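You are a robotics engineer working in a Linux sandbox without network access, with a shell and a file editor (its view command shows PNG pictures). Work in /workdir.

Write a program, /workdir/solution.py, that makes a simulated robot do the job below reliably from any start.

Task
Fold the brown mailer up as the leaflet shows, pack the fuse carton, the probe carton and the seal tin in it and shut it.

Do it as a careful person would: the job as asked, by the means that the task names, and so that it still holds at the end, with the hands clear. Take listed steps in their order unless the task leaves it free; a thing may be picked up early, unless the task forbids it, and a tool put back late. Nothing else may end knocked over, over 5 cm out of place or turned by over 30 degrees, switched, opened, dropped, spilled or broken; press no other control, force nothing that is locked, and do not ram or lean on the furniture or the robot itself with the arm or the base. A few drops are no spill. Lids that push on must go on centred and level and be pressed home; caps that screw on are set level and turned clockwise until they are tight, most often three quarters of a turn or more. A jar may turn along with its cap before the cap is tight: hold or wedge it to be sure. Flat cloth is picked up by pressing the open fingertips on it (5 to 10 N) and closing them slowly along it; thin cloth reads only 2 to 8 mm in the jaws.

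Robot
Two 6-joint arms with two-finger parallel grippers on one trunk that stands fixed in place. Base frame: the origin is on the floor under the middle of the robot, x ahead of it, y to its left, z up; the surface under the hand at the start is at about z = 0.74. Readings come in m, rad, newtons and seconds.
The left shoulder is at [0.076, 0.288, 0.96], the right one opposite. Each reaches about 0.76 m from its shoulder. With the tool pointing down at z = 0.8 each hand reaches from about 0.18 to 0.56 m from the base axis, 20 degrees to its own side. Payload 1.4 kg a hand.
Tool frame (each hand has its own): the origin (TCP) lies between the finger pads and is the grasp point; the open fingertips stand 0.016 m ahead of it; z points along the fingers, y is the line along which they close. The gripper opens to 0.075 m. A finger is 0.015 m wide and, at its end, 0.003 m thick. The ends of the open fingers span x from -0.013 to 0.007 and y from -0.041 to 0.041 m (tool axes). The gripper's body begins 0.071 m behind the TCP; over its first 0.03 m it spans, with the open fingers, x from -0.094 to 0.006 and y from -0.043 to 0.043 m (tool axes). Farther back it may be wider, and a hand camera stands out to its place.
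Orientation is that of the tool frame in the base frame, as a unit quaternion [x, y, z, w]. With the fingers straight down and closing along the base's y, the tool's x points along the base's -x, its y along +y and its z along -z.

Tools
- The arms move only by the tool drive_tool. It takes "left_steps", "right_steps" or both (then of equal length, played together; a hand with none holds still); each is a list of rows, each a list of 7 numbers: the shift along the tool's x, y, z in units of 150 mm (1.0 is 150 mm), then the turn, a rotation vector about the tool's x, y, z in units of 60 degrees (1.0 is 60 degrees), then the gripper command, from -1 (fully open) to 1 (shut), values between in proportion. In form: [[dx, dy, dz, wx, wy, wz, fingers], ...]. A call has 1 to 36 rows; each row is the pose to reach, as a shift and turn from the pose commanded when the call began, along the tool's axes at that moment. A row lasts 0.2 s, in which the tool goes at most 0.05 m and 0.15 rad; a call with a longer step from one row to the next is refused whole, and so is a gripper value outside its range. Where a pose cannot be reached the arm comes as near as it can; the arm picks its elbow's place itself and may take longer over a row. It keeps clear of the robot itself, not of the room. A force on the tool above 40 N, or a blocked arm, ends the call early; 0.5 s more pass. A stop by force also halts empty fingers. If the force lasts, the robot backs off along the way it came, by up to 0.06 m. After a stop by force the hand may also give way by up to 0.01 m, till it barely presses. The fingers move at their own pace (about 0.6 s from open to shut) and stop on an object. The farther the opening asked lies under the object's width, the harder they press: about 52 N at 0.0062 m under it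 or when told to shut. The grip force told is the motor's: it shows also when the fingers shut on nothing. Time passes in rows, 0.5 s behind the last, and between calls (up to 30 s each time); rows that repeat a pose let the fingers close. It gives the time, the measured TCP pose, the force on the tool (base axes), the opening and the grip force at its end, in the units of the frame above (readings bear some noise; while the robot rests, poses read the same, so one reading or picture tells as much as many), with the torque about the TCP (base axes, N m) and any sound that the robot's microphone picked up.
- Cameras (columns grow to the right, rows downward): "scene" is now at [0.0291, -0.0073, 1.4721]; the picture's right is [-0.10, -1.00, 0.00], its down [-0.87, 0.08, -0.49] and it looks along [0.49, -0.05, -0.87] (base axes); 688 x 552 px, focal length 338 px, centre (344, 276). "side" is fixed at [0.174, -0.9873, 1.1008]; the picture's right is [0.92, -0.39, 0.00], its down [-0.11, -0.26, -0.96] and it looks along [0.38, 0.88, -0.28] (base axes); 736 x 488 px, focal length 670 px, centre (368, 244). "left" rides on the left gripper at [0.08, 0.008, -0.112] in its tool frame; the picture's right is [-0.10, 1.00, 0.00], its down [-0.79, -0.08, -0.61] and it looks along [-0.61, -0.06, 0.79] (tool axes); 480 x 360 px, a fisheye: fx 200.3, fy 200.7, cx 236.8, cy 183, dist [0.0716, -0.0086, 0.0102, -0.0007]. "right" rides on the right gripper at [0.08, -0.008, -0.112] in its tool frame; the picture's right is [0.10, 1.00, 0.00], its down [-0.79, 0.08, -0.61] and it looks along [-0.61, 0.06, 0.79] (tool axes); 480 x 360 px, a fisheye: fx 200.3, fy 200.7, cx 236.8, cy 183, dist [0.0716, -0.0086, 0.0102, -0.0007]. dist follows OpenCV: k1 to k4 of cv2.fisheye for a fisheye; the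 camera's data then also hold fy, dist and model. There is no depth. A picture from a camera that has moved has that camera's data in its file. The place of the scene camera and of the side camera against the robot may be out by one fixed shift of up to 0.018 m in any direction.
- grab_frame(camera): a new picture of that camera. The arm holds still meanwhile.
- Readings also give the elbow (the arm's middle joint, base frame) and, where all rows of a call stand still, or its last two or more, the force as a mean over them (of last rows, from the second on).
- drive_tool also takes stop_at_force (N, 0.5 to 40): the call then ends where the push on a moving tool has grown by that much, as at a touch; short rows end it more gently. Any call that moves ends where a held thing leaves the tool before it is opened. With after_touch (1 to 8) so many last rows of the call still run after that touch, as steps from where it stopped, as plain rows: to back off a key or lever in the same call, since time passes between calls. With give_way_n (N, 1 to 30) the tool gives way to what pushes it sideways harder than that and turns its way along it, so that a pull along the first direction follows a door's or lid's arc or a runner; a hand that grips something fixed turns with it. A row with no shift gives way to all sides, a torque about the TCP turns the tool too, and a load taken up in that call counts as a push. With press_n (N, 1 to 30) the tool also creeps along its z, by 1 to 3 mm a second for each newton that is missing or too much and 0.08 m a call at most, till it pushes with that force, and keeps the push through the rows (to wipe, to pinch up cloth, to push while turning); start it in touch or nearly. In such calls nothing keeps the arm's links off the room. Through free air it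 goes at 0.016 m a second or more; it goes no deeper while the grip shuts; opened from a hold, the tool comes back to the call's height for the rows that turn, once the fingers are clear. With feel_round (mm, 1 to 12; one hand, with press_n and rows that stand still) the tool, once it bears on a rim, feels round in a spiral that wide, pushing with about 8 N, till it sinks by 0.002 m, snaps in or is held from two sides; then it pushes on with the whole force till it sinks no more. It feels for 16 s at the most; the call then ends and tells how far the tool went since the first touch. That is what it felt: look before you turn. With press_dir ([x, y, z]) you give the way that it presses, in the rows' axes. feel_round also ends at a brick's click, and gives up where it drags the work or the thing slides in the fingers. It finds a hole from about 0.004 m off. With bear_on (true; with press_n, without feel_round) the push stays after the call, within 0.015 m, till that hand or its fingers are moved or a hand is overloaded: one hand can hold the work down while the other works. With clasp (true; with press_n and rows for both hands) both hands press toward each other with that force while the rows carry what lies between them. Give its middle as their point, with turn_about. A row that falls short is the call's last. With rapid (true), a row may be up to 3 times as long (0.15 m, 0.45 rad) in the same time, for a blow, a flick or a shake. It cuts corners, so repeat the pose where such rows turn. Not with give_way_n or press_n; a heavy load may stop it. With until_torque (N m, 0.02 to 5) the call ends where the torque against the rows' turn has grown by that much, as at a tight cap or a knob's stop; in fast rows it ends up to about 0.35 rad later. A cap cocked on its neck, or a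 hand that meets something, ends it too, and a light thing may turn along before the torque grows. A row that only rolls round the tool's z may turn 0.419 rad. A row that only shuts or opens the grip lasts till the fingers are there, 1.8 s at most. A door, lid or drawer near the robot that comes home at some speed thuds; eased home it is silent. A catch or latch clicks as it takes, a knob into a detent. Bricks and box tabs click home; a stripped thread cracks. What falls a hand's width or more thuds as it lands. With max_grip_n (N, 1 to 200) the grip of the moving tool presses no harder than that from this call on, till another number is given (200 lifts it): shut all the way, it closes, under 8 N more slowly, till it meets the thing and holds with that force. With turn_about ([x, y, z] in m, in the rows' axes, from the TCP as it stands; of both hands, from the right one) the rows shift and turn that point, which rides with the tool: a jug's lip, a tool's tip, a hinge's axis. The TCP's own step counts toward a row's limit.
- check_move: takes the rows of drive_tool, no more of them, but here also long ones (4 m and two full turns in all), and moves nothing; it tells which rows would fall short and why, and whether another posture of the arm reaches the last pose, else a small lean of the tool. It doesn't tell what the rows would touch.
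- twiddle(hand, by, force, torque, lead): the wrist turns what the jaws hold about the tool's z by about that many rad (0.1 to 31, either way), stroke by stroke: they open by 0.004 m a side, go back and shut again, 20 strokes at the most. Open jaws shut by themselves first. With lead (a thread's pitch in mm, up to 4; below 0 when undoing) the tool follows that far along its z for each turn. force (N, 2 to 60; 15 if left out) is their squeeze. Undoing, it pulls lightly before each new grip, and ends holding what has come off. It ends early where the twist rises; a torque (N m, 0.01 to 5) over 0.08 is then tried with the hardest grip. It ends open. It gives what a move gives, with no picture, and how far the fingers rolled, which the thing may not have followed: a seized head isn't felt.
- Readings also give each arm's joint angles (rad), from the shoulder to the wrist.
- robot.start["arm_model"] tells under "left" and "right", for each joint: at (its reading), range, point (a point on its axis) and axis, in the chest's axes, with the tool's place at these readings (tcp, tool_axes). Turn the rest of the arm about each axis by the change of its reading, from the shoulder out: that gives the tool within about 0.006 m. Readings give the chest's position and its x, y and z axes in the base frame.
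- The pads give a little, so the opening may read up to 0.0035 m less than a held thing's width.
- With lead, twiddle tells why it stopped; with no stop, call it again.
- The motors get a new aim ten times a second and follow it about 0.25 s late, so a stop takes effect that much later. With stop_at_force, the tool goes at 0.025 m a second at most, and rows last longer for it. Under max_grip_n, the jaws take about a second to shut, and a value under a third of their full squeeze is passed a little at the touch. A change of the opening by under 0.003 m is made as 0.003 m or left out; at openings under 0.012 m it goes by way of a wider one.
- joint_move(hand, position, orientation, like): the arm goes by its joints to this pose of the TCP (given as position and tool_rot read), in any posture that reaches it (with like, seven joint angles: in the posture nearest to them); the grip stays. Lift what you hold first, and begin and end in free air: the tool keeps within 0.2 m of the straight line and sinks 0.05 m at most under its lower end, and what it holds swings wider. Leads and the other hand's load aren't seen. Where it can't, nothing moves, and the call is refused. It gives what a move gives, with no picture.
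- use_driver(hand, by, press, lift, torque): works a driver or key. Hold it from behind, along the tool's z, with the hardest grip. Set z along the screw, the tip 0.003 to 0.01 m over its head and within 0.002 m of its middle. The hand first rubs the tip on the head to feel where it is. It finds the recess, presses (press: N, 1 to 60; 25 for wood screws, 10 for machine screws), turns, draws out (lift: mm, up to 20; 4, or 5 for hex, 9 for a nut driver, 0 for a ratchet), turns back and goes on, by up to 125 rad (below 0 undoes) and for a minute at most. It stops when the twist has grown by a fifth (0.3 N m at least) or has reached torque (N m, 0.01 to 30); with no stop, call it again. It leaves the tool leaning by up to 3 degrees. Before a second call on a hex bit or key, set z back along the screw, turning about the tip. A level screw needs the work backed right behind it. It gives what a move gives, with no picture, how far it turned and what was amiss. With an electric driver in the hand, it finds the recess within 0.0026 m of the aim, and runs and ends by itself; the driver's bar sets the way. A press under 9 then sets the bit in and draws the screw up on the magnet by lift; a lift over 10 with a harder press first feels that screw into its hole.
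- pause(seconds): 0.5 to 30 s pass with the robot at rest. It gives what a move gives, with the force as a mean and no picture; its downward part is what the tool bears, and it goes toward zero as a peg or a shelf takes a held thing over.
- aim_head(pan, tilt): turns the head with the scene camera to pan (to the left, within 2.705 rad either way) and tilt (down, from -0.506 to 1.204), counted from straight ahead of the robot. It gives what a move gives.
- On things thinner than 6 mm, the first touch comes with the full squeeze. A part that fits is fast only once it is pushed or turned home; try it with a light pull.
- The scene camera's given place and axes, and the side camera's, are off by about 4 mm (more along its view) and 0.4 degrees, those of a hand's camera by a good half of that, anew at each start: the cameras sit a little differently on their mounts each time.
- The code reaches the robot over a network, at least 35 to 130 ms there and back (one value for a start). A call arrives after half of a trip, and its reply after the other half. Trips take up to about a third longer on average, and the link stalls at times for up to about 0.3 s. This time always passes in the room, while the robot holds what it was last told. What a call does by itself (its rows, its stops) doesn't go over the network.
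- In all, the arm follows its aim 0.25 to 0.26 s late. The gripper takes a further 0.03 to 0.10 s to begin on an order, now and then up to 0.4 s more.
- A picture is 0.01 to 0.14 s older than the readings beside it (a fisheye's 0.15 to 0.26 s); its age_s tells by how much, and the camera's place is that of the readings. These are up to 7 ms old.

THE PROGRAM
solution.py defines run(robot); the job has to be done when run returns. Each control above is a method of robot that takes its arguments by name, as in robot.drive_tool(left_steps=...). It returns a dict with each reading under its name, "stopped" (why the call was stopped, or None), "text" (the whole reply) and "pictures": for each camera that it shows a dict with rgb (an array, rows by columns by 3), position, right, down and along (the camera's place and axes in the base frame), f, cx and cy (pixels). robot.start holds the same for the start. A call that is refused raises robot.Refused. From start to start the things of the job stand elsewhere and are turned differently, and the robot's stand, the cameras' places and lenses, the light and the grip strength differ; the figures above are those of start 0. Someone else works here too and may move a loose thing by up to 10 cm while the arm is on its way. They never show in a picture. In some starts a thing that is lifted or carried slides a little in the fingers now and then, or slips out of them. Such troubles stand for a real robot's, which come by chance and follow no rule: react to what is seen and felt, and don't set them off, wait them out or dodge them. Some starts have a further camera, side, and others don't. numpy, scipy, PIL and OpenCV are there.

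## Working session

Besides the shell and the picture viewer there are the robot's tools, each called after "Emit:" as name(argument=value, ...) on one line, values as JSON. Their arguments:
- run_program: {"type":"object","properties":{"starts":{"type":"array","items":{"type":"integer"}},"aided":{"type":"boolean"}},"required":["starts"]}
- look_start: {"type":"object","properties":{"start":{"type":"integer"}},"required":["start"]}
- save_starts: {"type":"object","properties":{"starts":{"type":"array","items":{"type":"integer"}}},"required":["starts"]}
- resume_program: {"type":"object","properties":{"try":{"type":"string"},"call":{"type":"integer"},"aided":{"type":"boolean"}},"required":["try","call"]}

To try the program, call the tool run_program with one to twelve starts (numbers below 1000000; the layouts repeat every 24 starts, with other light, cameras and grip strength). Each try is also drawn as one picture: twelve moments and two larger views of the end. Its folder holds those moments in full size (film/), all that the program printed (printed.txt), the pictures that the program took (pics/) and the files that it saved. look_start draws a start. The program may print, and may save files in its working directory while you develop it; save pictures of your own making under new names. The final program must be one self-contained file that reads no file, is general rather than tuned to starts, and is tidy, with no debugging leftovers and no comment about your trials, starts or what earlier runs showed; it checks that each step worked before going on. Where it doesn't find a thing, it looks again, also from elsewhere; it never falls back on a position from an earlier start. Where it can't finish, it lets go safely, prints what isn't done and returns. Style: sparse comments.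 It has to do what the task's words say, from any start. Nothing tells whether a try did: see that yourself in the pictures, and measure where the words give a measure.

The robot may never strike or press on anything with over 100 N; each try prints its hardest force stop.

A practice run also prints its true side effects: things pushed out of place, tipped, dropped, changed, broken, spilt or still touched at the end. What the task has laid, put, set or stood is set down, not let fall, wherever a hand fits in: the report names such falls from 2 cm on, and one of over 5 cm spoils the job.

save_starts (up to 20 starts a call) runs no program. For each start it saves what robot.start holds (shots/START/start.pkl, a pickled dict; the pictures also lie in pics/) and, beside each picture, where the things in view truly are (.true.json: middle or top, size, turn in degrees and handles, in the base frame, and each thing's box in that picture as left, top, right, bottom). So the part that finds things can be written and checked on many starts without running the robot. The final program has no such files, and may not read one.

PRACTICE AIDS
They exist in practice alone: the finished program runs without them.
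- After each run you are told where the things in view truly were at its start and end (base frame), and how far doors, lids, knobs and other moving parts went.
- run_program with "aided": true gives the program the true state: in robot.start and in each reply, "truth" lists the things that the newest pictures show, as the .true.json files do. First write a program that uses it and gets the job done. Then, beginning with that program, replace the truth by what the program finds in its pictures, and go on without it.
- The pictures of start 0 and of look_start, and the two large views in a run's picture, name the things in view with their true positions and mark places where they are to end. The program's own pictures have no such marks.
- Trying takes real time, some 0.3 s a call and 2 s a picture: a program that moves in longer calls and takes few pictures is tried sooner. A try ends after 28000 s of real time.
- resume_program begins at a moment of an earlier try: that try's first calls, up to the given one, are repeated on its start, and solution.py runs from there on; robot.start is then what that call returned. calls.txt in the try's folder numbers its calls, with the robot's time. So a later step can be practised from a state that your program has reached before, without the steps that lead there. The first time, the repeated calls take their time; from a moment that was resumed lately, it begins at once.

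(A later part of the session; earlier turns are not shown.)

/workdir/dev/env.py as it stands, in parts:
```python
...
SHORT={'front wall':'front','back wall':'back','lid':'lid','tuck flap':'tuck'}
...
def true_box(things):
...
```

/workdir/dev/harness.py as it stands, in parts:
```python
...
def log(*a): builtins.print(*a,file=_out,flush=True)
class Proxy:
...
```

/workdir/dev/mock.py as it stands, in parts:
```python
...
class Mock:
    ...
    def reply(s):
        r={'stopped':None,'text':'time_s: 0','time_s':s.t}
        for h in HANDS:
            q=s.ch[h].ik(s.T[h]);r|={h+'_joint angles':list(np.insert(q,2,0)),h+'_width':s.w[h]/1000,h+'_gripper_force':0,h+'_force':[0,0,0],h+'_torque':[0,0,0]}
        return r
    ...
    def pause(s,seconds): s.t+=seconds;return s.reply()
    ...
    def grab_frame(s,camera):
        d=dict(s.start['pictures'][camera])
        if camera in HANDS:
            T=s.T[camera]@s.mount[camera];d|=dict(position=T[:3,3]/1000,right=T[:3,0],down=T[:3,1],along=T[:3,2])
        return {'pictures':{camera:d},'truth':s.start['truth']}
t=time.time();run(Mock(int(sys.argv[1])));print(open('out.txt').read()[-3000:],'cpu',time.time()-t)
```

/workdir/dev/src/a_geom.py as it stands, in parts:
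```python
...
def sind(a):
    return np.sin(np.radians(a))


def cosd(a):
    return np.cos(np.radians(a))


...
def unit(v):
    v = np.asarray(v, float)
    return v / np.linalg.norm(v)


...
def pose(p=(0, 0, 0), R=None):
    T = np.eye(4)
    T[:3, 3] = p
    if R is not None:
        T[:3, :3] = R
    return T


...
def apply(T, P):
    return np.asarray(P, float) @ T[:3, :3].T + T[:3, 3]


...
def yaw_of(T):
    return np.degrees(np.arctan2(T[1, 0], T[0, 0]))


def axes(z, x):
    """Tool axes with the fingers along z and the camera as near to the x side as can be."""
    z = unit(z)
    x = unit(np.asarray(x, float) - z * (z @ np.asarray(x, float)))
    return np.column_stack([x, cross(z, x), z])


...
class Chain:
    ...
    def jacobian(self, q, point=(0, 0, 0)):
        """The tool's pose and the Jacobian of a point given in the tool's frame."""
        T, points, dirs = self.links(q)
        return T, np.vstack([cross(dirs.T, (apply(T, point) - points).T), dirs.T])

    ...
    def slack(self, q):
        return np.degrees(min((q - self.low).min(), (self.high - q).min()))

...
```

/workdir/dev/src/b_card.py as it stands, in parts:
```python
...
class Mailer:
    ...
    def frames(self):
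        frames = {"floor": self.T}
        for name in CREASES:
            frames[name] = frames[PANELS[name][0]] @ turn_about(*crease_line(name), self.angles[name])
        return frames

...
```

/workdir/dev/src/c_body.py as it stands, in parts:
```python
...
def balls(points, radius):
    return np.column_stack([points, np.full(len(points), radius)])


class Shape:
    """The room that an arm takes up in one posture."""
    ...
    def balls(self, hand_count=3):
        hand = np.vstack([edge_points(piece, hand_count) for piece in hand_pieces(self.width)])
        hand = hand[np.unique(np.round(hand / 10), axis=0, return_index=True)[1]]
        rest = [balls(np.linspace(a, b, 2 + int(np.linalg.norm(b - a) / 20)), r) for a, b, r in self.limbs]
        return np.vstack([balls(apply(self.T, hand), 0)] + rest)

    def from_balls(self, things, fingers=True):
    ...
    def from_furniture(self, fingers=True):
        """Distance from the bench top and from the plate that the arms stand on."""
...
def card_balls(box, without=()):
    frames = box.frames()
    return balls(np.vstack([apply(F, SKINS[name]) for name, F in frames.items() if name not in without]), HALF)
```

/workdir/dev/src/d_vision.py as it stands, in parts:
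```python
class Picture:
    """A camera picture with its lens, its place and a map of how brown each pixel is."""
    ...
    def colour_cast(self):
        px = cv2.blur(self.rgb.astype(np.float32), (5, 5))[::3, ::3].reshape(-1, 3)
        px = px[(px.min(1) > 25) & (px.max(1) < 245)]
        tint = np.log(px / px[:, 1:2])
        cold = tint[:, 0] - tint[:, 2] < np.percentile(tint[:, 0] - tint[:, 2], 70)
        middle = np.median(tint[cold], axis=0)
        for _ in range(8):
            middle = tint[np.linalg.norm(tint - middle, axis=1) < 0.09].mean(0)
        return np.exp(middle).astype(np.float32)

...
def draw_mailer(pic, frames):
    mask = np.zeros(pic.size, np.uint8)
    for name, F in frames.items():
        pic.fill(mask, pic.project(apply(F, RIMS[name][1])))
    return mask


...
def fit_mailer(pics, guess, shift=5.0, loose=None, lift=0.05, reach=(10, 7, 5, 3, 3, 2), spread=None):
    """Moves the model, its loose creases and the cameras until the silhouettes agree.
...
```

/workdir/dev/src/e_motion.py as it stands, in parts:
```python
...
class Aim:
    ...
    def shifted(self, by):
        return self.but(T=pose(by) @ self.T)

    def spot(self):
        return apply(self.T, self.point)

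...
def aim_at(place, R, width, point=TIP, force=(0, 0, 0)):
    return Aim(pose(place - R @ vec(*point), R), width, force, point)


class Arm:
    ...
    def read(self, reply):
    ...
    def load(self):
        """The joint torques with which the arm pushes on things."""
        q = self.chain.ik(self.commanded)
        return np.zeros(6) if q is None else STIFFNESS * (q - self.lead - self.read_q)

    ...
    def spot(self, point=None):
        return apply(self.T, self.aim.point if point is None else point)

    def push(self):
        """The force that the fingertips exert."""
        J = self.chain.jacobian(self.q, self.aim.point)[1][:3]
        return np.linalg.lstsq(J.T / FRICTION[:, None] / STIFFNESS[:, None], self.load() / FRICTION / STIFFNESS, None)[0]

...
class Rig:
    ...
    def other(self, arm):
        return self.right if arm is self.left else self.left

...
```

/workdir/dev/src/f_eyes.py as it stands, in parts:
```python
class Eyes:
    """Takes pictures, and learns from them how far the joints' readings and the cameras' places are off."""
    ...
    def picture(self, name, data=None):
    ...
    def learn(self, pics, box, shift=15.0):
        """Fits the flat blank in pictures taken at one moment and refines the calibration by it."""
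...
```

```bash
cd /workdir/dev; cat > src/g_bench.py <<'E'


def pointing(heading, tilt, camera):
    """Tool axes: fingers leaning from straight down toward heading by tilt, camera toward the given side."""
    return axes(unit(heading) * sind(tilt) - EZ * cosd(tilt), camera)


class Bench:
    """The robot at its bench, with what it knows of the things there."""

    def __init__(self, robot):
        self.robot = robot
        self.rig = Rig(robot)
        self.eyes = Eyes(self.rig)
        self.box = None
        self.fixtures = np.zeros((0, 4))
        self.rng = np.random.default_rng(0)

    def obstacles(self, without=()):
        return np.vstack([self.fixtures, card_balls(self.box, without)])

    def move(self, arm, *way, speed=60.0, **options):
        return self.rig.move({arm: way}, speed, **options)

    def travel(self, arm, goal, margin=15.0):
        self.rig.travel(arm, goal, self.obstacles(), margin)

    def park(self, arm):
        self.travel(arm, Aim(pose((260, arm.side * 440, 1000), axes(-EZ, -EX)), arm.aim.width))

    def room(self, arm, aim, things, fingers=True):
        """How far an aim keeps from joint limits (one degree counting as 4 mm), furniture and things."""
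        q = arm.chain.ik(aim.T)
        if q is None or arm.chain.slack(q) < 0:
            return -100.0
        shape = Shape(arm.chain, q, aim.width)
        return min(4 * arm.chain.slack(q), shape.from_furniture(fingers), shape.from_balls(things, fingers))

    def teaching_view(self, arm):
        """The hand's pose above the blank whose picture tells most about the arm."""
        k = 12 * HANDS.index(arm.name)
        cov = self.eyes.cov[k:k + 12, k:k + 12]
        things = np.vstack([self.obstacles(), self.rig.other(arm).shape().balls() + (0, 0, 0, 30)])
        rim = np.vstack([apply(F, RIMS[name][1]) for name, F in self.box.frames().items()])
        best = (0, None)
        for _ in range(400):
            place = self.box.at(0, 50, 0) + self.rng.uniform((-150, -200, 70), (120, 200, 170))
            R = pointing(rot(EZ, self.rng.uniform(0, 360)) @ EX, self.rng.uniform(0, 60), self.rng.standard_normal(3))
            aim = Aim(pose(place, R), OPEN)
            sight = apply(inv(aim.T @ arm.mount), rim)
            shown = np.mean((np.abs(sight[:, 0]) < 1.4 * sight[:, 2]) & (np.abs(sight[:, 1] + 0.3 * sight[:, 2]) < 0.8 * sight[:, 2]))
            if shown < 0.55 or arm.side * place[1] < -60 or self.room(arm, aim, things) < 40:
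                continue
            q = arm.chain.ik(aim.T)
            camera = aim.T[:3, :3] @ arm.mount[:3, :3]
            A = np.hstack([arm.chain.jacobian(q, arm.mount[:3, 3])[1], block_diag(camera, camera)])
            A /= vec(1.5, 1.5, 1.5, 0.005, 0.005, 0.005)[:, None]
            gain = np.linalg.slogdet(np.eye(6) + A @ cov @ A.T)[1] * (0.5 + shown)
            best = max(best, (gain, aim), key=lambda pair: pair[0])
        return best[1]

    def calibrate(self, rounds=6):
        for _ in range(rounds):
            names = ["scene"]
            for arm in self.rig.arms.values():
                view = self.teaching_view(arm)
                if view is not None:
                    self.travel(arm, view, 30)
                    names.append(arm.name)
            self.box = self.eyes.learn([self.eyes.picture(name) for name in names], self.box) or self.box

    def look(self, *names, shift=8.0, loose=None, lift=0.05):
        self.pics = [self.eyes.picture(name) for name in names or ["scene"]]
        self.box = fit_mailer(self.pics, self.box, shift, loose, lift)
        return self.box
E
cat >> harness.py <<'E'
def checkpoint(job,name,**extra):
    r=job.robot; job.robot=job.rig.robot=None; pics=job.__dict__.pop('pics',None)
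    pickle.dump((r.n,dump_state(job),extra),open(f'cp_{name}.pkl','wb')); job.robot=job.rig.robot=r; job.pics=pics; log(f'== checkpoint {name} call {r.n} t={r.t:.0f}')
def dump_state(o):
    if type(o).__name__ in('Bench','Job','Rig','Eyes','Arm','Aim','Mailer','Chain','Item'): return ('OBJ',type(o).__name__,{k:dump_state(v) for k,v in vars(o).items() if k not in('rig','left','right','reply') or type(o).__name__ in('Bench','Job')})
    if isinstance(o,dict): return {k:dump_state(v) for k,v in o.items()}
    if isinstance(o,list): return [dump_state(v) for v in o]
    return o
def load_state(o):
    if isinstance(o,tuple) and len(o)==3 and isinstance(o[0],str) and o[0]=='OBJ':
        c=globals().get('Job',Bench) if o[1] in('Bench','Job') else globals()[o[1]];x=c.__new__(c);x.__dict__.update({k:load_state(v) for k,v in o[2].items()});return x
    if isinstance(o,dict): return {k:load_state(v) for k,v in o.items()}
    if isinstance(o,list): return [load_state(v) for v in o]
    return o
def restore(robot,path):
    n,state,extra=pickle.load(open('/workdir/runs/'+path+'.pkl','rb'));job=load_state(state)
    job.robot=job.rig.robot=Proxy(robot,n);job.eyes.rig=job.rig;job.rig.left,job.rig.right=job.rig.arms.values();job.extra=extra;return job
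def tell(job,tag='',cam='scene',grab=True):
    if grab: job.robot.grab_frame(camera=cam)
    T={t['name']:t for t in job.robot.truth};b=T.get('brown mailer',{})
    log(f'[{job.robot.n}]',tag,'box',[round(1000*v) for v in b.get('centre',[])],b.get('yaw'),b.get('tilt'),' '.join(f"{SHORT[k[13:]]}={t['now']:.0f}" for k,t in T.items() if 'now' in t and abs(t['now'])>.6))
    return {SHORT[k[13:]]:t['now'] for k,t in T.items() if 'now' in t}
def say(job,arm,tag=''):
    B=inv(job.box.T);R=B[:3,:3]
    log(f'[{job.robot.n}]',tag,arm.name[0],'at',apply(B,arm.spot()),'off',R@(arm.spot()-arm.aim.spot()),'push',R@arm.push(),'felt',-R@arm.felt[:3],'w %.1f'%arm.width)
E
cat > ../solution.py <<'E'
exec(open('/workdir/dev/harness.py').read())
def run(robot):
    robot=Proxy(robot); job=Bench(robot); rig=job.rig; st=robot.start
    job.fixtures=balls([(x,y,z) for x in range(660,900,40) for y in range(-600,-40,40) for z in range(740,1000,40)],20)
    job.box=true_box(robot.truth)
    job.box=job.eyes.learn([job.eyes.picture(c,st['pictures'][c]) for c in('scene','left','right')],job.box) or job.box
    job.calibrate(); log(np.degrees(rig.left.offset),np.degrees(rig.right.offset),job.box.T[:3,3],yaw_of(job.box.T))
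    for a in rig.arms.values(): job.park(a)
    job.look(); checkpoint(job,'cal')
    B=job.box; L,R=rig.left,rig.right
    hold=aim_at(B.at(40,0,3),pointing(B.dir(1,0),35,B.dir(0,-1)),0)
    job.travel(L,hold.shifted((0,0,30))); say(job,L); job.move(L,hold.shifted((0,0,5))); say(job,L); job.move(L,hold,hold.but(force=(0,0,-14)),speed=30); say(job,L,'hold')
    def poke(u,z,phi,F=(0,0),w=40):
        Rm=pointing(B.dir(-1,0),phi,B.dir(0,-1)); s=np.sign(Rm[:,1]@B.dir(1,0))
        return aim_at(B.at(u,0,z),Rm,w,(-3,s*w/2,16),B.dir(F[0],0,F[1]))
    job.travel(R,poke(246,30,10)); job.move(R,poke(246,5,10),speed=30); say(job,R)
    job.move(R,poke(245,.5,10,(0,-2)),speed=20); say(job,R)
    job.move(R,poke(240,.5,10,(-6,-2)),speed=20); say(job,R); tell(job,'in','right')
    for u,z,F in((240,3,(-6,.5)),(238,15,(-5,.5)),(232,35,(-4,0)),(215,60,(-3,0)),(190,82,(-2.5,0)),(160,100,(-2,-.5)),(130,108,(-2,-1)),(100,108,(-2,-1))):
        job.move(R,poke(u,z,10,F),speed=30); say(job,R); tell(job,'','right')
    job.move(R,poke(160,130,10),poke(260,130,10)); tell(job,'free','right'); say(job,L)
    robot.pause(seconds=10); tell(job,'later','right'); checkpoint(job,'curl')
E
DOG=100 timeout 120 python3 mock.py 10 | cut -c1-200 | tail -8
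```

```text
Traceback (most recent call last):
  File "/workdir/dev/mock.py", line 33, in <module>
    t=time.time();run(Mock(int(sys.argv[1])));print(open('out.txt').read()[-3000:],'cpu',time.time()-t)
                  ~~~^^^^^^^^^^^^^^^^^^^^^^^^
  File "solution.py", line 7, in run
    def __init__(s,n):
    ^^^^^^^^^^^^^^^
  File "/workdir/dev/src/g_bench.py", line 68, in calibrate
    self.travel(arm, view, 30)
    ~~~~~~~~~~~^^^^^^^^^^^^^^^
  File "/workdir/dev/src/g_bench.py", line 26, in travel
    self.rig.travel(arm, goal, self.obstacles(), margin)
    ~~~~~~~~~~~~~~~^^^^^^^^^^^^^^^^^^^^^^^^^^^^^^^^^^^^^
  File "/workdir/dev/src/e_motion.py", line 273, in travel
    if self.move({arm: way}, speed=220, spin=40):
       ~~~~~~~~~^^^^^^^^^^^^^^^^^^^^^^^^^^^^^^^^
  File "/workdir/dev/src/e_motion.py", line 217, in move
    if not self.drive({arm: [steps[arm][i] for i in first] for arm in plan}, options):
           ~~~~~~~~~~^^^^^^^^^^^^^^^^^^^^^^^^^^^^^^^^^^^^^^^^^^^^^^^^^^^^^^^^^^^^^^^^
  File "/workdir/dev/src/e_motion.py", line 228, in drive
    reply = self.take(self.robot.drive_tool(**rows, **options))
  File "/workdir/dev/src/e_motion.py", line 191, in take
    arm.read(reply)
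    ~~~~~~~~^^^^^^^
  File "/workdir/dev/src/e_motion.py", line 60, in read
    self.read_q = self.chain.ik(pose(1000 * value("position"), Rotation.from_quat(value("tool_rot")).as_matrix()))
                                            ~~~~~^^^^^^^^^^^^
  File "/workdir/dev/src/e_motion.py", line 58, in value
    return np.array(reply.get(f"{self.name}_mean {key}", reply[f"{self.name}_{key}"]))
                                                         ~~~~~^^^^^^^^^^^^^^^^^^^^^^
KeyError: 'left_position'
```

```bash
cd /workdir/dev; python3 - <<'E'
s=open('mock.py').read()
s=s.replace("r|={h+'_joint angles'","r|={h+'_position':list(s.T[h][:3,3]/1000),h+'_tool_rot':list(Rotation.from_matrix(s.T[h][:3,:3]).as_quat()),h+'_joint angles'")
s=s.replace("        return {'pictures':{camera:d}","""        import gc
        jobs=[o for o in gc.get_objects() if isinstance(o,Bench) and getattr(o,'box',None) is not None]
        if jobs:
            pic=Picture(camera,d,cast=1);pic.given=pic.T.copy();jobs[0].eyes.place(pic);m=draw_mailer(pic,jobs[0].box.frames())
            d['rgb']=np.where(m[...,None]>0,np.array([190,150,105],'u1'),np.array([70,70,70],'u1'))
        return {'pictures':{camera:d}""")
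s=s.replace("t=time.time();run(Mock(int(sys.argv[1])));","""_restore=restore
def restore(robot,path):
    job=_restore(robot,path)
    for h,a in job.rig.arms.items(): robot.T[h]=a.commanded.copy();robot.w[h]=a.aim.width
    return job
t=time.time();run(Mock(int(sys.argv[1])));""")
open('mock.py','w').write(s)
E
DOG=100 timeout 120 python3 mock.py 10 | cut -c1-200 | tail -8
```

```text
[55]  box [389, 22, 741] -112.0 0 
[56]  r at [ 88.3   2.2 107.9] off [-11.7   2.2  -0.1] push [-0.1  0.2  0.5] felt [0. 0. 0.] w 40.0
[57]  box [389, 22, 741] -112.0 0 
[59] free box [389, 22, 741] -112.0 0 
[59]  l at [ 13.9 -30.3 -55.5] off [-26.1 -30.3 -58.5] push [-0.8  0.   1. ] felt [0. 0. 0.] w 0.0
[61] later box [389, 22, 741] -112.0 0 
== checkpoint curl call 61 t=102
 cpu 6.262538433074951
numpy/_core/fromnumeric.py:3860: RuntimeWarning: Mean of empty slice.
  return _methods._mean(a, axis=axis, dtype=dtype,
numpy/_core/_methods.py:136: RuntimeWarning: invalid value encountered in divide
  ret = um.true_divide(
/workdir/dev/src/d_vision.py:29: RuntimeWarning: Mean of empty slice.
  middle = tint[np.linalg.norm(tint - middle, axis=1) < 0.09].mean(0)
```

```bash
cd /workdir/dev; python3 - <<'E'
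s=open('src/d_vision.py').read()
s=s.replace("""            middle = tint[np.linalg.norm(tint - middle, axis=1) < 0.09].mean(0)
""","""            apart = np.linalg.norm(tint - middle, axis=1)
            middle = tint[apart < apart.min() + 0.09].mean(0)
""").replace("cold = tint[:, 0] - tint[:, 2] < np.percentile","cold = tint[:, 0] - tint[:, 2] <= np.percentile")
open('src/d_vision.py','w').write(s)
E
```

```text
(no output)
```

Emit:
run_program(starts=[10], aided=true)

```text
start 10: the program ran to its end; ended at 125 s after 61 calls; force stops 0; side effects: spares box is still touched; picture: runs/012_start10/film.png
truly, at the start (base frame, m): brown mailer middle [0.389, 0.022, 0.741], turned -112.0 degrees; fuse carton middle [0.289, 0.376, 0.748], turned 46.0 degrees; brown mailer inside top [0.393, 0.021, 0.743], turned -112.0 degrees; probe carton middle [0.585, 0.377, 0.75], turned 176.0 degrees; seal tin middle [0.393, -0.28, 0.748], turned -73.0 degrees; brown mailer left front ear middle [0.347, 0.171, 0.741], turned to -0.0 degrees (shut 90.0, open 0.0); brown mailer left inner wall middle [0.465, 0.214, 0.741], turned to 0.0 degrees (shut 90.0, open 0.0); brown mailer left wall top middle [0.452, 0.18, 0.741], turned to 0.0 degrees (shut 90.0, open 0.0); brown mailer left outer wall middle [0.438, 0.145, 0.741], turned to 0.0 degrees (shut 90.0, open 0.0); brown mailer front wall middle [0.3, 0.057, 0.741], turned to 0.0 degrees (shut 90.0, open 0.0); brown mailer left back ear middle [0.522, 0.101, 0.741], turned to 0.0 degrees (shut 90.0, open 0.0); brown mailer right inner wall middle [0.313, -0.17, 0.741], turned to 0.0 degrees (shut 90.0, open 0.0); brown mailer back wall middle [0.478, -0.013, 0.741], turned to -0.0 degrees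 (shut 90.0, open 0.0); brown mailer right wall top middle [0.326, -0.136, 0.741], turned to 0.0 degrees (shut 90.0, open 0.0); brown mailer right back ear middle [0.431, -0.127, 0.741], turned to 0.0 degrees (shut 90.0, open 0.0); brown mailer right front ear middle [0.256, -0.057, 0.741], turned to -0.0 degrees (shut 90.0, open 0.0)
truly, at the end (base frame, m): brown mailer middle [0.389, 0.022, 0.741], turned -112.0 degrees; fuse carton middle [0.289, 0.376, 0.748], turned 46.0 degrees; brown mailer inside top [0.393, 0.021, 0.743], turned -112.0 degrees; probe carton middle [0.585, 0.377, 0.75], turned 176.0 degrees; seal tin middle [0.393, -0.28, 0.748], turned -73.0 degrees; brown mailer front wall middle [0.301, 0.057, 0.742], turned to 0.0 degrees (shut 90.0, open 0.0); brown mailer right outer wall middle [0.34, -0.101, 0.742], turned to 0.1 degrees (shut 90.0, open 0.0); brown mailer back wall middle [0.478, -0.013, 0.741], turned to 0.0 degrees (shut 90.0, open 0.0); brown mailer right front ear middle [0.256, -0.057, 0.742], turned to 0.0 degrees (shut 90.0, open 0.0); brown mailer right back ear middle [0.432, -0.126, 0.742], turned to 0.0 degrees (shut 90.0, open 0.0); brown mailer right wall top middle [0.327, -0.136, 0.742], turned to 9.2 degrees (shut 90.0, open 0.0); brown mailer right inner wall middle [0.313, -0.169, 0.747], turned to -1.7 degrees (shut 90.0, open 0.0); brown mailer left outer wall middle [0.438, 0.146, 0.742], turned to 0.0 degrees (shut 90.0, open 0.0); brown mailer left front ear middle [0.347, 0.171, 0.742], turned to 0.0 degrees (shut 90.0, open 0.0); brown mailer left back ear middle [0.522, 0.102, 0.742], turned to 0.0 degrees (shut 90.0, open 0.0); brown mailer lid middle [0.565, -0.047, 0.741], turned to -0.0 degrees (shut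 90.0, open 0.0)
truly, parts that move: brown mailer left front ear turns from 90 (shut) to 0 (open) degrees: -0 at the start, -0 to -0 on the way, 0 at the end; brown mailer left inner wall turns from 90 (shut) to 0 (open) degrees: 0 at the start, 0 to 0 on the way, 0 at the end; brown mailer left wall top turns from 90 (shut) to 0 (open) degrees: 0 at the start, 0 to 0 on the way, 0 at the end; brown mailer left outer wall turns from 90 (shut) to 0 (open) degrees: 0 at the start, 0 to 0 on the way, 0 at the end; brown mailer front wall turns from 90 (shut) to 0 (open) degrees: 0 at the start, 0 to 0 on the way, 0 at the end; brown mailer left back ear turns from 90 (shut) to 0 (open) degrees: 0 at the start, 0 to 0 on the way, 0 at the end; brown mailer right inner wall turns from 90 (shut) to 0 (open) degrees: 0 at the start, -1.7 to 14.2 on the way, -1.7 at the end; brown mailer back wall turns from 90 (shut) to 0 (open) degrees: -0 at the start, -0 to -0 on the way, 0 at the end
```

```bash
cat /workdir/runs/012*/out.txt | cut -c1-200
```

```text
[-0.5 -0.1 -0.5  1.1 -0.  -3.1] [ 1.1 -1.1  1.  -1.9  2.3  2.5] [389.6  24.6 740. ] -111.04474785187112
== checkpoint cal call 33 t=79
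[34]  l at [40.9  1.3 33.7] off [0.9 1.3 0.7] push [-0.3 -0.1  0.6] felt [ 1.4  1.  -0.5] w 0.0
[35]  l at [41.3 -2.1  7. ] off [ 1.3 -2.1 -1. ] push [-0.8 -0.2  1. ] felt [ 0.7  0.1 -1.4] w 0.0
[36] hold l at [40.7 -1.1  7. ] off [ 0.7 -1.1  4. ] push [  0.4   0.2 -15.2] felt [  1.   -0.8 -16.1] w 0.0
[38]  r at [247.1  -1.3   4.2] off [ 1.1 -1.3 -0.8] push [-0.   0.1  0.1] felt [ 0.8 -0.7 -1.3] w 38.9
[39]  r at [246.9  -2.1   1. ] off [ 1.9 -2.1  0.5] push [-0.3  0.1 -3.2] felt [-0.5  0.5 -5. ] w 38.9
[40]  r at [237.6   0.9   1. ] off [-2.4  0.9  0.5] push [-5.7  0.  -3.7] felt [-6.9  0.6 -2.1] w 39.4
[41] in box [389, 22, 741] -112.0 0 
[42]  r at [237.6   0.7   4. ] off [-2.4  0.7  1. ] push [-5.9  0.2 -0.7] felt [-6.3 -1.   1.3] w 39.4
[43]  box [389, 22, 741] -112.0 0 outer+=1
[44]  r at [237.    0.8  16.2] off [-1.   0.8  1.2] push [-5.2  0.  -1.5] felt [-4.8  0.1  0.5] w 39.4
[45]  box [389, 22, 741] -112.0 0 inner+=3 top+=3 outer+=4
[46]  r at [232.5   0.7  36.3] off [0.5 0.7 1.3] push [-4.3 -0.1 -0.4] felt [-3.6 -0.1  0. ] w 39.4
[47]  box [389, 22, 741] -112.0 0 inner+=8 top+=8 outer+=7
[48]  r at [220.5   0.5  60.7] off [5.5 0.5 0.7] push [-4.6 -0.2 -1.3] felt [-3.6 -0.6 -0.5] w 39.4
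[49]  box [389, 22, 741] -112.0 0 inner+=14 top+=15 outer+=11
[50]  r at [177.2   7.6  86.7] off [-12.8   7.6   4.7] push [-0.6 -0.6  0.2] felt [-0.5  1.   0.8] w 38.9
[51]  box [389, 22, 741] -112.0 0 top+=9 inner+=-2
[52]  r at [149.    2.6 102.1] off [-11.    2.6   2.1] push [-0.2  0.1 -0.5] felt [-2.2  0.4 -0.1] w 38.9
[53]  box [389, 22, 741] -112.0 0 top+=9 inner+=-2
[54]  r at [119.5   2.5 108.3] off [-10.5   2.5   0.3] push [-0.  -0.1 -0.5] felt [-0.6  1.3 -1.1] w 38.9
[55]  box [389, 22, 741] -112.0 0 top+=9 inner+=-2
[56]  r at [ 89.2   1.1 109.3] off [-10.8   1.1   1.3] push [ 0.2  0.  -0.2] felt [-1.5  1.4  0.4] w 38.9
[57]  box [389, 22, 741] -112.0 0 top+=9 inner+=-2
[59] free box [389, 22, 741] -112.0 0 top+=9 inner+=-2
[59]  l at [40.6 -1.   7. ] off [ 0.6 -1.   4. ] push [  0.6   0.1 -15.9] felt [  1.5   1.  -16.1] w 0.0
[61] later box [389, 22, 741] -112.0 0 top+=9 inner+=-2
== checkpoint curl call 61 t=125
```

```bash
cd /workdir/dev
cat > ../solution.py <<'E'
exec(open('/workdir/dev/harness.py').read())
def run(robot):
    job=restore(robot,'012_start10/cp_curl'); rig=job.rig; robot=job.robot
    B=job.box; L,R=rig.left,rig.right
    def poke(u,z,phi,F=(0,0),w=60):
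        Rm=pointing(B.dir(-1,0),phi,B.dir(0,-1)); s=np.sign(Rm[:,1]@B.dir(1,0))
        return aim_at(B.at(u,0,z),Rm,w,(-3,s*w/2,16),B.dir(F[0],0,F[1]))
    def arc(r,a,phi): return poke(98.4+r*cosd(a),1.5+r*sind(a),phi)
    job.move(R,poke(255,60,50),poke(250,12,50),speed=100); job.move(R,poke(248,4.5,50),poke(232,4.5,50),speed=20); say(job,R)
    job.move(R,arc(132,8,50),arc(125,20,50),arc(118,30,50),speed=40); say(job,R); tell(job,'30','right')
    a0=30
    for a in (50,75,100):
        job.move(R,*[arc(115,t,50) for t in np.linspace(a0,a,5)[1:]]); say(job,R); tell(job,a,'right')
        a0=a-38
        job.move(R,*[arc(115,t,50) for t in np.linspace(a,a0,5)[1:]]); say(job,R); tell(job,'back','right')
    robot.pause(seconds=20); tell(job,'later','right'); checkpoint(job,'up')
E
DOG=100 timeout 120 python3 mock.py 10 | cut -c1-200 | tail -3
```

```text
[79] later box [389, 22, 741] -112.0 0 
== checkpoint up call 79 t=42
 cpu 0.26879334449768066
```

Emit:
resume_program(try="012_start10", call=61, aided=true)

```text
start 10: the program ran to its end; ended at 168 s after 18 calls; force stops 0; side effects: spares box is still touched; spares box right inner is still touched; picture: runs/013_start10/film.png
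truly, at the start (base frame, m): brown mailer middle [0.389, 0.022, 0.741], turned -112.0 degrees; fuse carton middle [0.289, 0.376, 0.748], turned 46.0 degrees; brown mailer inside top [0.393, 0.021, 0.743], turned -112.0 degrees; probe carton middle [0.585, 0.377, 0.75], turned 176.0 degrees; seal tin middle [0.393, -0.28, 0.748], turned -73.0 degrees; brown mailer left front ear middle [0.347, 0.171, 0.741], turned to -0.0 degrees (shut 90.0, open 0.0); brown mailer left inner wall middle [0.465, 0.214, 0.741], turned to 0.0 degrees (shut 90.0, open 0.0); brown mailer left wall top middle [0.452, 0.18, 0.741], turned to 0.0 degrees (shut 90.0, open 0.0); brown mailer left outer wall middle [0.438, 0.145, 0.741], turned to 0.0 degrees (shut 90.0, open 0.0); brown mailer front wall middle [0.3, 0.057, 0.741], turned to 0.0 degrees (shut 90.0, open 0.0); brown mailer left back ear middle [0.522, 0.101, 0.741], turned to 0.0 degrees (shut 90.0, open 0.0); brown mailer right inner wall middle [0.313, -0.17, 0.741], turned to 0.0 degrees (shut 90.0, open 0.0); brown mailer back wall middle [0.478, -0.013, 0.741], turned to -0.0 degrees (shut 90.0, open 0.0); brown mailer right wall top middle [0.326, -0.136, 0.741], turned to 0.0 degrees (shut 90.0, open 0.0); brown mailer right back ear middle [0.431, -0.127, 0.741], turned to 0.0 degrees (shut 90.0, open 0.0); brown mailer right front ear middle [0.256, -0.057, 0.741], turned to -0.0 degrees (shut 90.0, open 0.0)
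truly, at the end (base frame, m): brown mailer middle [0.389, 0.022, 0.741], turned -112.0 degrees; fuse carton middle [0.289, 0.376, 0.748], turned 46.0 degrees; brown mailer inside top [0.393, 0.021, 0.743], turned -112.0 degrees; probe carton middle [0.585, 0.377, 0.75], turned 176.0 degrees; seal tin middle [0.393, -0.28, 0.748], turned -73.0 degrees; brown mailer right inner wall middle [0.334, -0.117, 0.836], turned to 2.3 degrees (shut 90.0, open 0.0); brown mailer right wall top middle [0.338, -0.106, 0.801], turned to 14.4 degrees (shut 90.0, open 0.0); brown mailer right outer wall middle [0.346, -0.087, 0.77], turned to 55.2 degrees (shut 90.0, open 0.0); brown mailer front wall middle [0.3, 0.057, 0.742], turned to 0.0 degrees (shut 90.0, open 0.0); brown mailer back wall middle [0.478, -0.013, 0.741], turned to 0.0 degrees (shut 90.0, open 0.0); brown mailer right front ear middle [0.256, -0.057, 0.742], turned to 0.0 degrees (shut 90.0, open 0.0); brown mailer right back ear middle [0.432, -0.126, 0.742], turned to 0.0 degrees (shut 90.0, open 0.0); brown mailer left outer wall middle [0.438, 0.146, 0.741], turned to 0.0 degrees (shut 90.0, open 0.0); brown mailer left front ear middle [0.347, 0.171, 0.742], turned to 0.0 degrees (shut 90.0, open 0.0); brown mailer left back ear middle [0.522, 0.102, 0.742], turned to 0.0 degrees (shut 90.0, open 0.0); brown mailer lid middle [0.565, -0.047, 0.741], turned to -0.0 degrees (shut 90.0, open 0.0)
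truly, parts that move: brown mailer left front ear turns from 90 (shut) to 0 (open) degrees: -0 at the start, -0 to -0 on the way, 0 at the end; brown mailer left inner wall turns from 90 (shut) to 0 (open) degrees: 0 at the start, 0 to 0 on the way, 0 at the end; brown mailer left wall top turns from 90 (shut) to 0 (open) degrees: 0 at the start, 0 to 0 on the way, 0 at the end; brown mailer left outer wall turns from 90 (shut) to 0 (open) degrees: 0 at the start, 0 to 0 on the way, 0 at the end; brown mailer front wall turns from 90 (shut) to 0 (open) degrees: 0 at the start, 0 to 0 on the way, 0 at the end; brown mailer left back ear turns from 90 (shut) to 0 (open) degrees: 0 at the start, 0 to 0 on the way, 0 at the end; brown mailer right inner wall turns from 90 (shut) to 0 (open) degrees: 0 at the start, -1.7 to 14.2 on the way, 2.3 at the end; brown mailer back wall turns from 90 (shut) to 0 (open) degrees: -0 at the start, -0 to -0 on the way, 0 at the end
```

```bash
cat /workdir/runs/013*/out.txt | cut -c1-200
```

```text
[63]  r at [233.   -2.    2.2] off [ 1.  -2.  -2.3] push [-0.5 -0.  -0.6] felt [-2.2 -1.3 -1.4] w 60.0
[64]  r at [204.7  -0.5  57. ] off [ 4.1 -0.5 -3.5] push [-1.9 -0.3 -0.8] felt [-1.9  0.1  0.7] w 60.0
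[65] 30 box [389, 22, 741] -112.0 0 inner+=8 top+=25 outer+=14
[66]  r at [176.9  -1.   86.6] off [ 4.6 -1.  -3. ] push [-1.9  0.1  0.1] felt [-1.6  1.   0.6] w 60.0
[67] 50 box [389, 22, 741] -112.0 0 inner+=9 top+=28 outer+=32
[68]  r at [212.   -2.   26.5] off [ 1.1 -2.   1.1] push [-0.7  0.5  0.1] felt [ 0.1  0.1 -1. ] w 60.0
[69] back box [389, 22, 741] -112.0 0 inner+=1 top+=13 outer+=11
[70]  r at [132.4  -1.9 109.5] off [ 4.3 -1.9 -3.1] push [-1.5  0.  -0.4] felt [-2.2  0.7 -0.2] w 60.0
[71] 75 box [389, 22, 741] -112.0 0 inner+=7 top+=24 outer+=60
[72]  r at [191.7  -2.8  68.5] off [ 1.4 -2.8 -2.2] push [0.6 0.3 1.3] felt [ 0.8 -2.5  0.5] w 60.0
[73] back box [389, 22, 741] -112.0 0 inner+=2 top+=14 outer+=30
[74]  r at [ 79.5  -0.3 113.9] off [ 1.1 -0.3 -0.9] push [-0.3  0.1  0.4] felt [-1.8  1.1 -0.3] w 60.0
[75] 100 box [389, 22, 741] -112.0 0 inner+=4 outer+=90 top+=19
[76]  r at [153.2  -1.4 103.2] off [ 0.8 -1.4  0.2] push [0.6 0.4 1.8] felt [-0.4 -0.8  0.8] w 60.0
[77] back box [389, 22, 741] -112.0 0 inner+=2 top+=14 outer+=55
[79] later box [389, 22, 741] -112.0 0 inner+=2 top+=14 outer+=55
== checkpoint up call 79 t=168
```

```bash
cd /workdir/dev; cat > ../solution.py <<'E'
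exec(open('/workdir/dev/harness.py').read())
def run(robot):
    job=restore(robot,'013_start10/cp_up'); rig=job.rig; robot=job.robot
    B=job.box; L,R=rig.left,rig.right
    def poke(u,z,phi,F=(0,0),w=60):
        Rm=pointing(B.dir(-1,0),phi,B.dir(0,-1)); s=np.sign(Rm[:,1]@B.dir(1,0))
        return aim_at(B.at(u,0,z),Rm,w,(-3,s*w/2,16),B.dir(F[0],0,F[1]))
    def arc(r,a,phi): return poke(98.4+r*cosd(a),1.5+r*sind(a),phi)
    job.move(R,arc(115,45,50),arc(115,30,50)); tell(job,'free','right'); robot.pause(seconds=20); tell(job,'later','right')
    job.move(L,L.aim.but(force=(0,0,0)),L.aim.but(force=(0,0,0)).shifted((0,0,10)))
    hold=aim_at(B.at(-70,0,3),pointing(B.dir(1,0),35,B.dir(0,-1)),0)
    job.move(L,hold.shifted((0,0,10)),hold,hold.but(force=(0,0,-8)))
    a0=30
    for a in (120,140,160):
        job.move(R,*[arc(115,t,np.interp(t,(60,120,160),(50,20,-10))) for t in np.linspace(a0,a,12)[1:]]); say(job,R); tell(job,a,'right')
        a0=45
        job.move(R,*[arc(115,t,np.interp(t,(60,120,160),(50,20,-10))) for t in np.linspace(a,a0,12)[1:]]); say(job,R); tell(job,'back','right')
    robot.pause(seconds=20); tell(job,'later','right'); checkpoint(job,'up')
E
DOG=100 timeout 120 python3 mock.py 10 | cut -c1-200 | tail -3
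```

```text
Traceback (most recent call last):
  File "/workdir/dev/mock.py", line 43, in <module>
    t=time.time();run(Mock(int(sys.argv[1])));print(open('out.txt').read()[-3000:],'cpu',time.time()-t)
                  ~~~^^^^^^^^^^^^^^^^^^^^^^^^
  File "solution.py", line 15, in run
    return r
  File "/workdir/dev/src/g_bench.py", line 23, in move
    return self.rig.move({arm: way}, speed, **options)
           ~~~~~~~~~~~~~^^^^^^^^^^^^^^^^^^^^^^^^^^^^^^
  File "/workdir/dev/src/e_motion.py", line 204, in move
    plan[arm] = arm.commands([along(aims, marks, t) for t in shares])
                ~~~~~~~~~~~~^^^^^^^^^^^^^^^^^^^^^^^^^^^^^^^^^^^^^^^^^
  File "/workdir/dev/src/e_motion.py", line 108, in commands
    raise Failed(f"a place is out of the {self.name} arm's reach")
Failed: a place is out of the right arm's reach
```

Emit:
resume_program(try="013_start10", call=79, aided=true)

```text
start 10: the program crashed; ended at 214 s after 14 calls; force stops 0; side effects: spares box is still touched; spares box right inner is still touched; picture: runs/014_start10/film.png
truly, at the start (base frame, m): brown mailer middle [0.389, 0.022, 0.741], turned -112.0 degrees; fuse carton middle [0.289, 0.376, 0.748], turned 46.0 degrees; brown mailer inside top [0.393, 0.021, 0.743], turned -112.0 degrees; probe carton middle [0.585, 0.377, 0.75], turned 176.0 degrees; seal tin middle [0.393, -0.28, 0.748], turned -73.0 degrees; brown mailer left front ear middle [0.347, 0.171, 0.741], turned to -0.0 degrees (shut 90.0, open 0.0); brown mailer left inner wall middle [0.465, 0.214, 0.741], turned to 0.0 degrees (shut 90.0, open 0.0); brown mailer left wall top middle [0.452, 0.18, 0.741], turned to 0.0 degrees (shut 90.0, open 0.0); brown mailer left outer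 wall middle [0.438, 0.145, 0.741], turned to 0.0 degrees (shut 90.0, open 0.0); brown mailer front wall middle [0.3, 0.057, 0.741], turned to 0.0 degrees (shut 90.0, open 0.0); brown mailer left back ear middle [0.522, 0.101, 0.741], turned to 0.0 degrees (shut 90.0, open 0.0); brown mailer right inner wall middle [0.313, -0.17, 0.741], turned to 0.0 degrees (shut 90.0, open 0.0); brown mailer back wall middle [0.478, -0.013, 0.741], turned to -0.0 degrees (shut 90.0, open 0.0); brown mailer right wall top middle [0.326, -0.136, 0.741], turned to 0.0 degrees (shut 90.0, open 0.0); brown mailer right back ear middle [0.431, -0.127, 0.741], turned to 0.0 degrees (shut 90.0, open 0.0); brown mailer right front ear middle [0.256, -0.057, 0.741], turned to -0.0 degrees (shut 90.0, open 0.0)
truly, at the end (base frame, m): brown mailer middle [0.389, 0.022, 0.741], turned -112.0 degrees; fuse carton middle [0.289, 0.376, 0.748], turned 46.0 degrees; brown mailer inside top [0.393, 0.021, 0.743], turned -112.0 degrees; probe carton middle [0.585, 0.377, 0.75], turned 176.0 degrees; seal tin middle [0.393, -0.28, 0.748], turned -73.0 degrees; brown mailer right inner wall middle [0.338, -0.108, 0.841], turned to 1.3 degrees (shut 90.0, open 0.0); brown mailer left outer wall middle [0.438, 0.145, 0.741], turned to 0.0 degrees (shut 90.0, open 0.0); brown mailer right wall top middle [0.341, -0.099, 0.805], turned to 12.6 degrees (shut 90.0, open 0.0); brown mailer left wall top middle [0.452, 0.18, 0.741], turned to -0.0 degrees (shut 90.0, open 0.0); brown mailer right outer wall middle [0.347, -0.084, 0.772], turned to 62.2 degrees (shut 90.0, open 0.0); brown mailer left front ear middle [0.347, 0.171, 0.742], turned to 0.0 degrees (shut 90.0, open 0.0); brown mailer left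 back ear middle [0.522, 0.102, 0.742], turned to 0.0 degrees (shut 90.0, open 0.0); brown mailer front wall middle [0.3, 0.057, 0.742], turned to 0.0 degrees (shut 90.0, open 0.0); brown mailer back wall middle [0.478, -0.013, 0.741], turned to -0.0 degrees (shut 90.0, open 0.0); brown mailer left inner wall middle [0.465, 0.214, 0.741], turned to 0.0 degrees (shut 90.0, open 0.0); brown mailer right front ear middle [0.256, -0.057, 0.742], turned to 0.0 degrees (shut 90.0, open 0.0)
truly, parts that move: brown mailer left front ear turns from 90 (shut) to 0 (open) degrees: -0 at the start, -0 to -0 on the way, 0 at the end; brown mailer left inner wall turns from 90 (shut) to 0 (open) degrees: 0 at the start, 0 to 0 on the way, 0 at the end; brown mailer left wall top turns from 90 (shut) to 0 (open) degrees: 0 at the start, 0 to 0 on the way, -0 at the end; brown mailer left outer wall turns from 90 (shut) to 0 (open) degrees: 0 at the start, 0 to 0 on the way, 0 at the end; brown mailer front wall turns from 90 (shut) to 0 (open) degrees: 0 at the start, 0 to 0 on the way, 0 at the end; brown mailer left back ear turns from 90 (shut) to 0 (open) degrees: 0 at the start, 0 to 0 on the way, 0 at the end; brown mailer right inner wall turns from 90 (shut) to 0 (open) degrees: 0 at the start, -1.7 to 9.2 on the way, 1.3 at the end; brown mailer back wall turns from 90 (shut) to 0 (open) degrees: -0 at the start, -0 to -0 on the way, -0 at the end
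Traceback (most recent call last):
  File "solution.py", line 15, in run
    job.move(R,*[arc(115,t,np.interp(t,(60,120,160),(50,20,-10))) for t in np.linspace(a0,a,12)[1:]]); say(job,R); tell(job,a,'right')
    ~~~~~~~~^^^^^^^^^^^^^^^^^^^^^^^^^^^^^^^^^^^^^^^^^^^^^^^^^^^^^^^^^^^^^^^^^^^^^^^^^^^^^^^^^^^^^^^^^
  File "/workdir/dev/src/g_bench.py", line 23, in move
    return self.rig.move({arm: way}, speed, **options)
           ~~~~~~~~~~~~~^^^^^^^^^^^^^^^^^^^^^^^^^^^^^^
  File "/workdir/dev/src/e_motion.py", line 204, in move
    plan[arm] = arm.commands([along(aims, marks, t) for t in shares])
                ~~~~~~~~~~~~^^^^^^^^^^^^^^^^^^^^^^^^^^^^^^^^^^^^^^^^^
  File "/workdir/dev/src/e_motion.py", line 108, in commands
    raise Failed(f"a place is out of the {self.name} arm's reach")
<run_path>.Failed: a place is out of the right arm's reach
```

```bash
cat /workdir/runs/014*/out.txt | cut -c1-200
```

```text
[81] free box [389, 22, 741] -112.0 0 inner+=1 top+=13 outer+=42
[83] later box [389, 22, 741] -112.0 0 inner+=1 top+=13 outer+=42
[86]  r at [ 44.5  -0.7 101.3] off [ 3.6 -0.7  0.2] push [-0.8  0.1 -0.9] felt [-1.8  1.7  1.1] w 60.0
[87] 120 box [389, 22, 741] -112.0 0 inner+=3 top+=17 outer+=112
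[88]  r at [181.8  -2.4  81.3] off [ 2.1 -2.4 -1.5] push [-0.9  0.1 -0.5] felt [ 0.6 -1.4  0.8] w 60.0
[89] back box [389, 22, 741] -112.0 0 inner+=1 top+=13 outer+=54
[90]  r at [13.3  0.3 77.7] off [3.  0.3 2.3] push [-0.4 -0.2 -0.6] felt [-2.5 -0.1 -0.7] w 60.0
[91] 140 box [389, 22, 741] -112.0 0 inner+=2 top+=16 outer+=132
[92]  r at [179.2  -0.6  82.2] off [-0.5 -0.6 -0.7] push [1.  0.1 1. ] felt [ 0.7 -0.1 -0.9] w 60.0
[93] back box [389, 22, 741] -112.0 0 inner+=1 top+=13 outer+=62
```

```bash
cd /workdir/dev
cat > ../solution.py <<'E'
exec(open('/workdir/dev/harness.py').read())
def run(robot):
    job=restore(robot,'013_start10/cp_up'); rig=job.rig; robot=job.robot
    B=job.box; L,R=rig.left,rig.right
    def poke(u,z,phi,F=(0,0),w=60):
        Rm=pointing(B.dir(-1,0),phi,B.dir(0,-1)); s=np.sign(Rm[:,1]@B.dir(1,0))
        return aim_at(B.at(u,0,z),Rm,w,(-3,s*w/2,16),B.dir(F[0],0,F[1]))
    def arc(r,a,phi,w=0): return poke(98.4+r*cosd(a)+4*sind(a),1.5+r*sind(a)-4*cosd(a),phi,w=w)
    job.move(R,arc(115,35,50,60),arc(170,25,50,60),arc(170,25,60),arc(55,20,65))
    job.move(L,L.aim.but(force=(0,0,0)),L.aim.but(force=(0,0,0)).shifted((0,0,10)))
    hold=aim_at(B.at(-80,0,3),pointing(B.dir(1,0),35,B.dir(0,-1)),0)
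    job.move(L,hold.shifted((0,0,10)),hold,hold.but(force=(0,0,-8))); tell(job,'free','right')
    phi=lambda t: np.interp(t,(40,90,180),(65,50,15))
    for a,wait in ((90,0),(90,0),(90,30),(130,0),(130,30),(155,0),(170,0),(182,0)):
        job.move(R,*[arc(55,t,phi(t)) for t in np.linspace(30,a,12)[1:]],speed=100); say(job,R); tell(job,a,'right')
        if wait: robot.pause(seconds=wait)
        job.move(R,*[arc(55,t,phi(t)) for t in np.linspace(a,30,12)[1:]],speed=100); tell(job,'back','right')
    robot.pause(seconds=20); tell(job,'later','right'); checkpoint(job,'up')
E
DOG=100 timeout 120 python3 mock.py 10 | cut -c1-200 | tail -3
```

```text
[119] later box [389, 22, 741] -112.0 0 
== checkpoint up call 119 t=133
 cpu 0.5045228004455566
```

Emit:
resume_program(try="013_start10", call=79, aided=true)

```text
start 10: the program ran to its end; ended at 306 s after 42 calls; force stops 0; side effects: spares box is still touched; picture: runs/015_start10/film.png
truly, at the start (base frame, m): brown mailer middle [0.389, 0.022, 0.741], turned -112.0 degrees; fuse carton middle [0.289, 0.376, 0.748], turned 46.0 degrees; brown mailer inside top [0.393, 0.021, 0.743], turned -112.0 degrees; probe carton middle [0.585, 0.377, 0.75], turned 176.0 degrees; seal tin middle [0.393, -0.28, 0.748], turned -73.0 degrees; brown mailer left front ear middle [0.347, 0.171, 0.741], turned to -0.0 degrees (shut 90.0, open 0.0); brown mailer left inner wall middle [0.465, 0.214, 0.741], turned to 0.0 degrees (shut 90.0, open 0.0); brown mailer left wall top middle [0.452, 0.18, 0.741], turned to 0.0 degrees (shut 90.0, open 0.0); brown mailer left outer wall middle [0.438, 0.145, 0.741], turned to 0.0 degrees (shut 90.0, open 0.0); brown mailer front wall middle [0.3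, 0.057, 0.741], turned to 0.0 degrees (shut 90.0, open 0.0); brown mailer left back ear middle [0.522, 0.101, 0.741], turned to 0.0 degrees (shut 90.0, open 0.0); brown mailer right inner wall middle [0.313, -0.17, 0.741], turned to 0.0 degrees (shut 90.0, open 0.0); brown mailer back wall middle [0.478, -0.013, 0.741], turned to -0.0 degrees (shut 90.0, open 0.0); brown mailer right wall top middle [0.326, -0.136, 0.741], turned to 0.0 degrees (shut 90.0, open 0.0); brown mailer right back ear middle [0.431, -0.127, 0.741], turned to 0.0 degrees (shut 90.0, open 0.0); brown mailer right front ear middle [0.256, -0.057, 0.741], turned to -0.0 degrees (shut 90.0, open 0.0)
truly, at the end (base frame, m): brown mailer middle [0.389, 0.023, 0.741], turned -112.0 degrees; fuse carton middle [0.289, 0.376, 0.748], turned 46.0 degrees; brown mailer inside top [0.393, 0.021, 0.743], turned -112.0 degrees; probe carton middle [0.585, 0.377, 0.75], turned 176.0 degrees; seal tin middle [0.393, -0.28, 0.748], turned -73.0 degrees; brown mailer left outer wall middle [0.438, 0.146, 0.741], turned to 0.0 degrees (shut 90.0, open 0.0); brown mailer right outer wall middle [0.351, -0.073, 0.775], turned to 82.7 degrees (shut 90.0, open 0.0); brown mailer right wall top middle [0.35, -0.076, 0.813], turned to 12.3 degrees (shut 90.0, open 0.0); brown mailer left wall top middle [0.452, 0.181, 0.741], turned to -0.0 degrees (shut 90.0, open 0.0); brown mailer right front ear middle [0.256, -0.056, 0.742], turned to -0.0 degrees (shut 90.0, open 0.0); brown mailer right inner wall middle [0.351, -0.073, 0.849], turned to 1.1 degrees (shut 90.0, open 0.0); brown mailer left front ear middle [0.347, 0.171, 0.742], turned to 0.0 degrees (shut 90.0, open 0.0); brown mailer left back ear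 middle [0.522, 0.102, 0.742], turned to 0.0 degrees (shut 90.0, open 0.0); brown mailer right back ear middle [0.431, -0.126, 0.742], turned to 0.0 degrees (shut 90.0, open 0.0); brown mailer left inner wall middle [0.465, 0.215, 0.741], turned to 0.0 degrees (shut 90.0, open 0.0); brown mailer front wall middle [0.3, 0.058, 0.741], turned to 0.0 degrees (shut 90.0, open 0.0)
truly, parts that move: brown mailer left front ear turns from 90 (shut) to 0 (open) degrees: -0 at the start, -0 to -0 on the way, 0 at the end; brown mailer left inner wall turns from 90 (shut) to 0 (open) degrees: 0 at the start, 0 to 0 on the way, 0 at the end; brown mailer left wall top turns from 90 (shut) to 0 (open) degrees: 0 at the start, 0 to 0 on the way, -0 at the end; brown mailer left outer wall turns from 90 (shut) to 0 (open) degrees: 0 at the start, 0 to 0 on the way, 0 at the end; brown mailer front wall turns from 90 (shut) to 0 (open) degrees: 0 at the start, 0 to 0 on the way, 0 at the end; brown mailer left back ear turns from 90 (shut) to 0 (open) degrees: 0 at the start, 0 to 0 on the way, 0 at the end; brown mailer right inner wall turns from 90 (shut) to 0 (open) degrees: 0 at the start, -1.7 to 14.2 on the way, 1.1 at the end; brown mailer back wall turns from 90 (shut) to 0 (open) degrees: -0 at the start, -0 to -0 on the way, -0 at the end
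```

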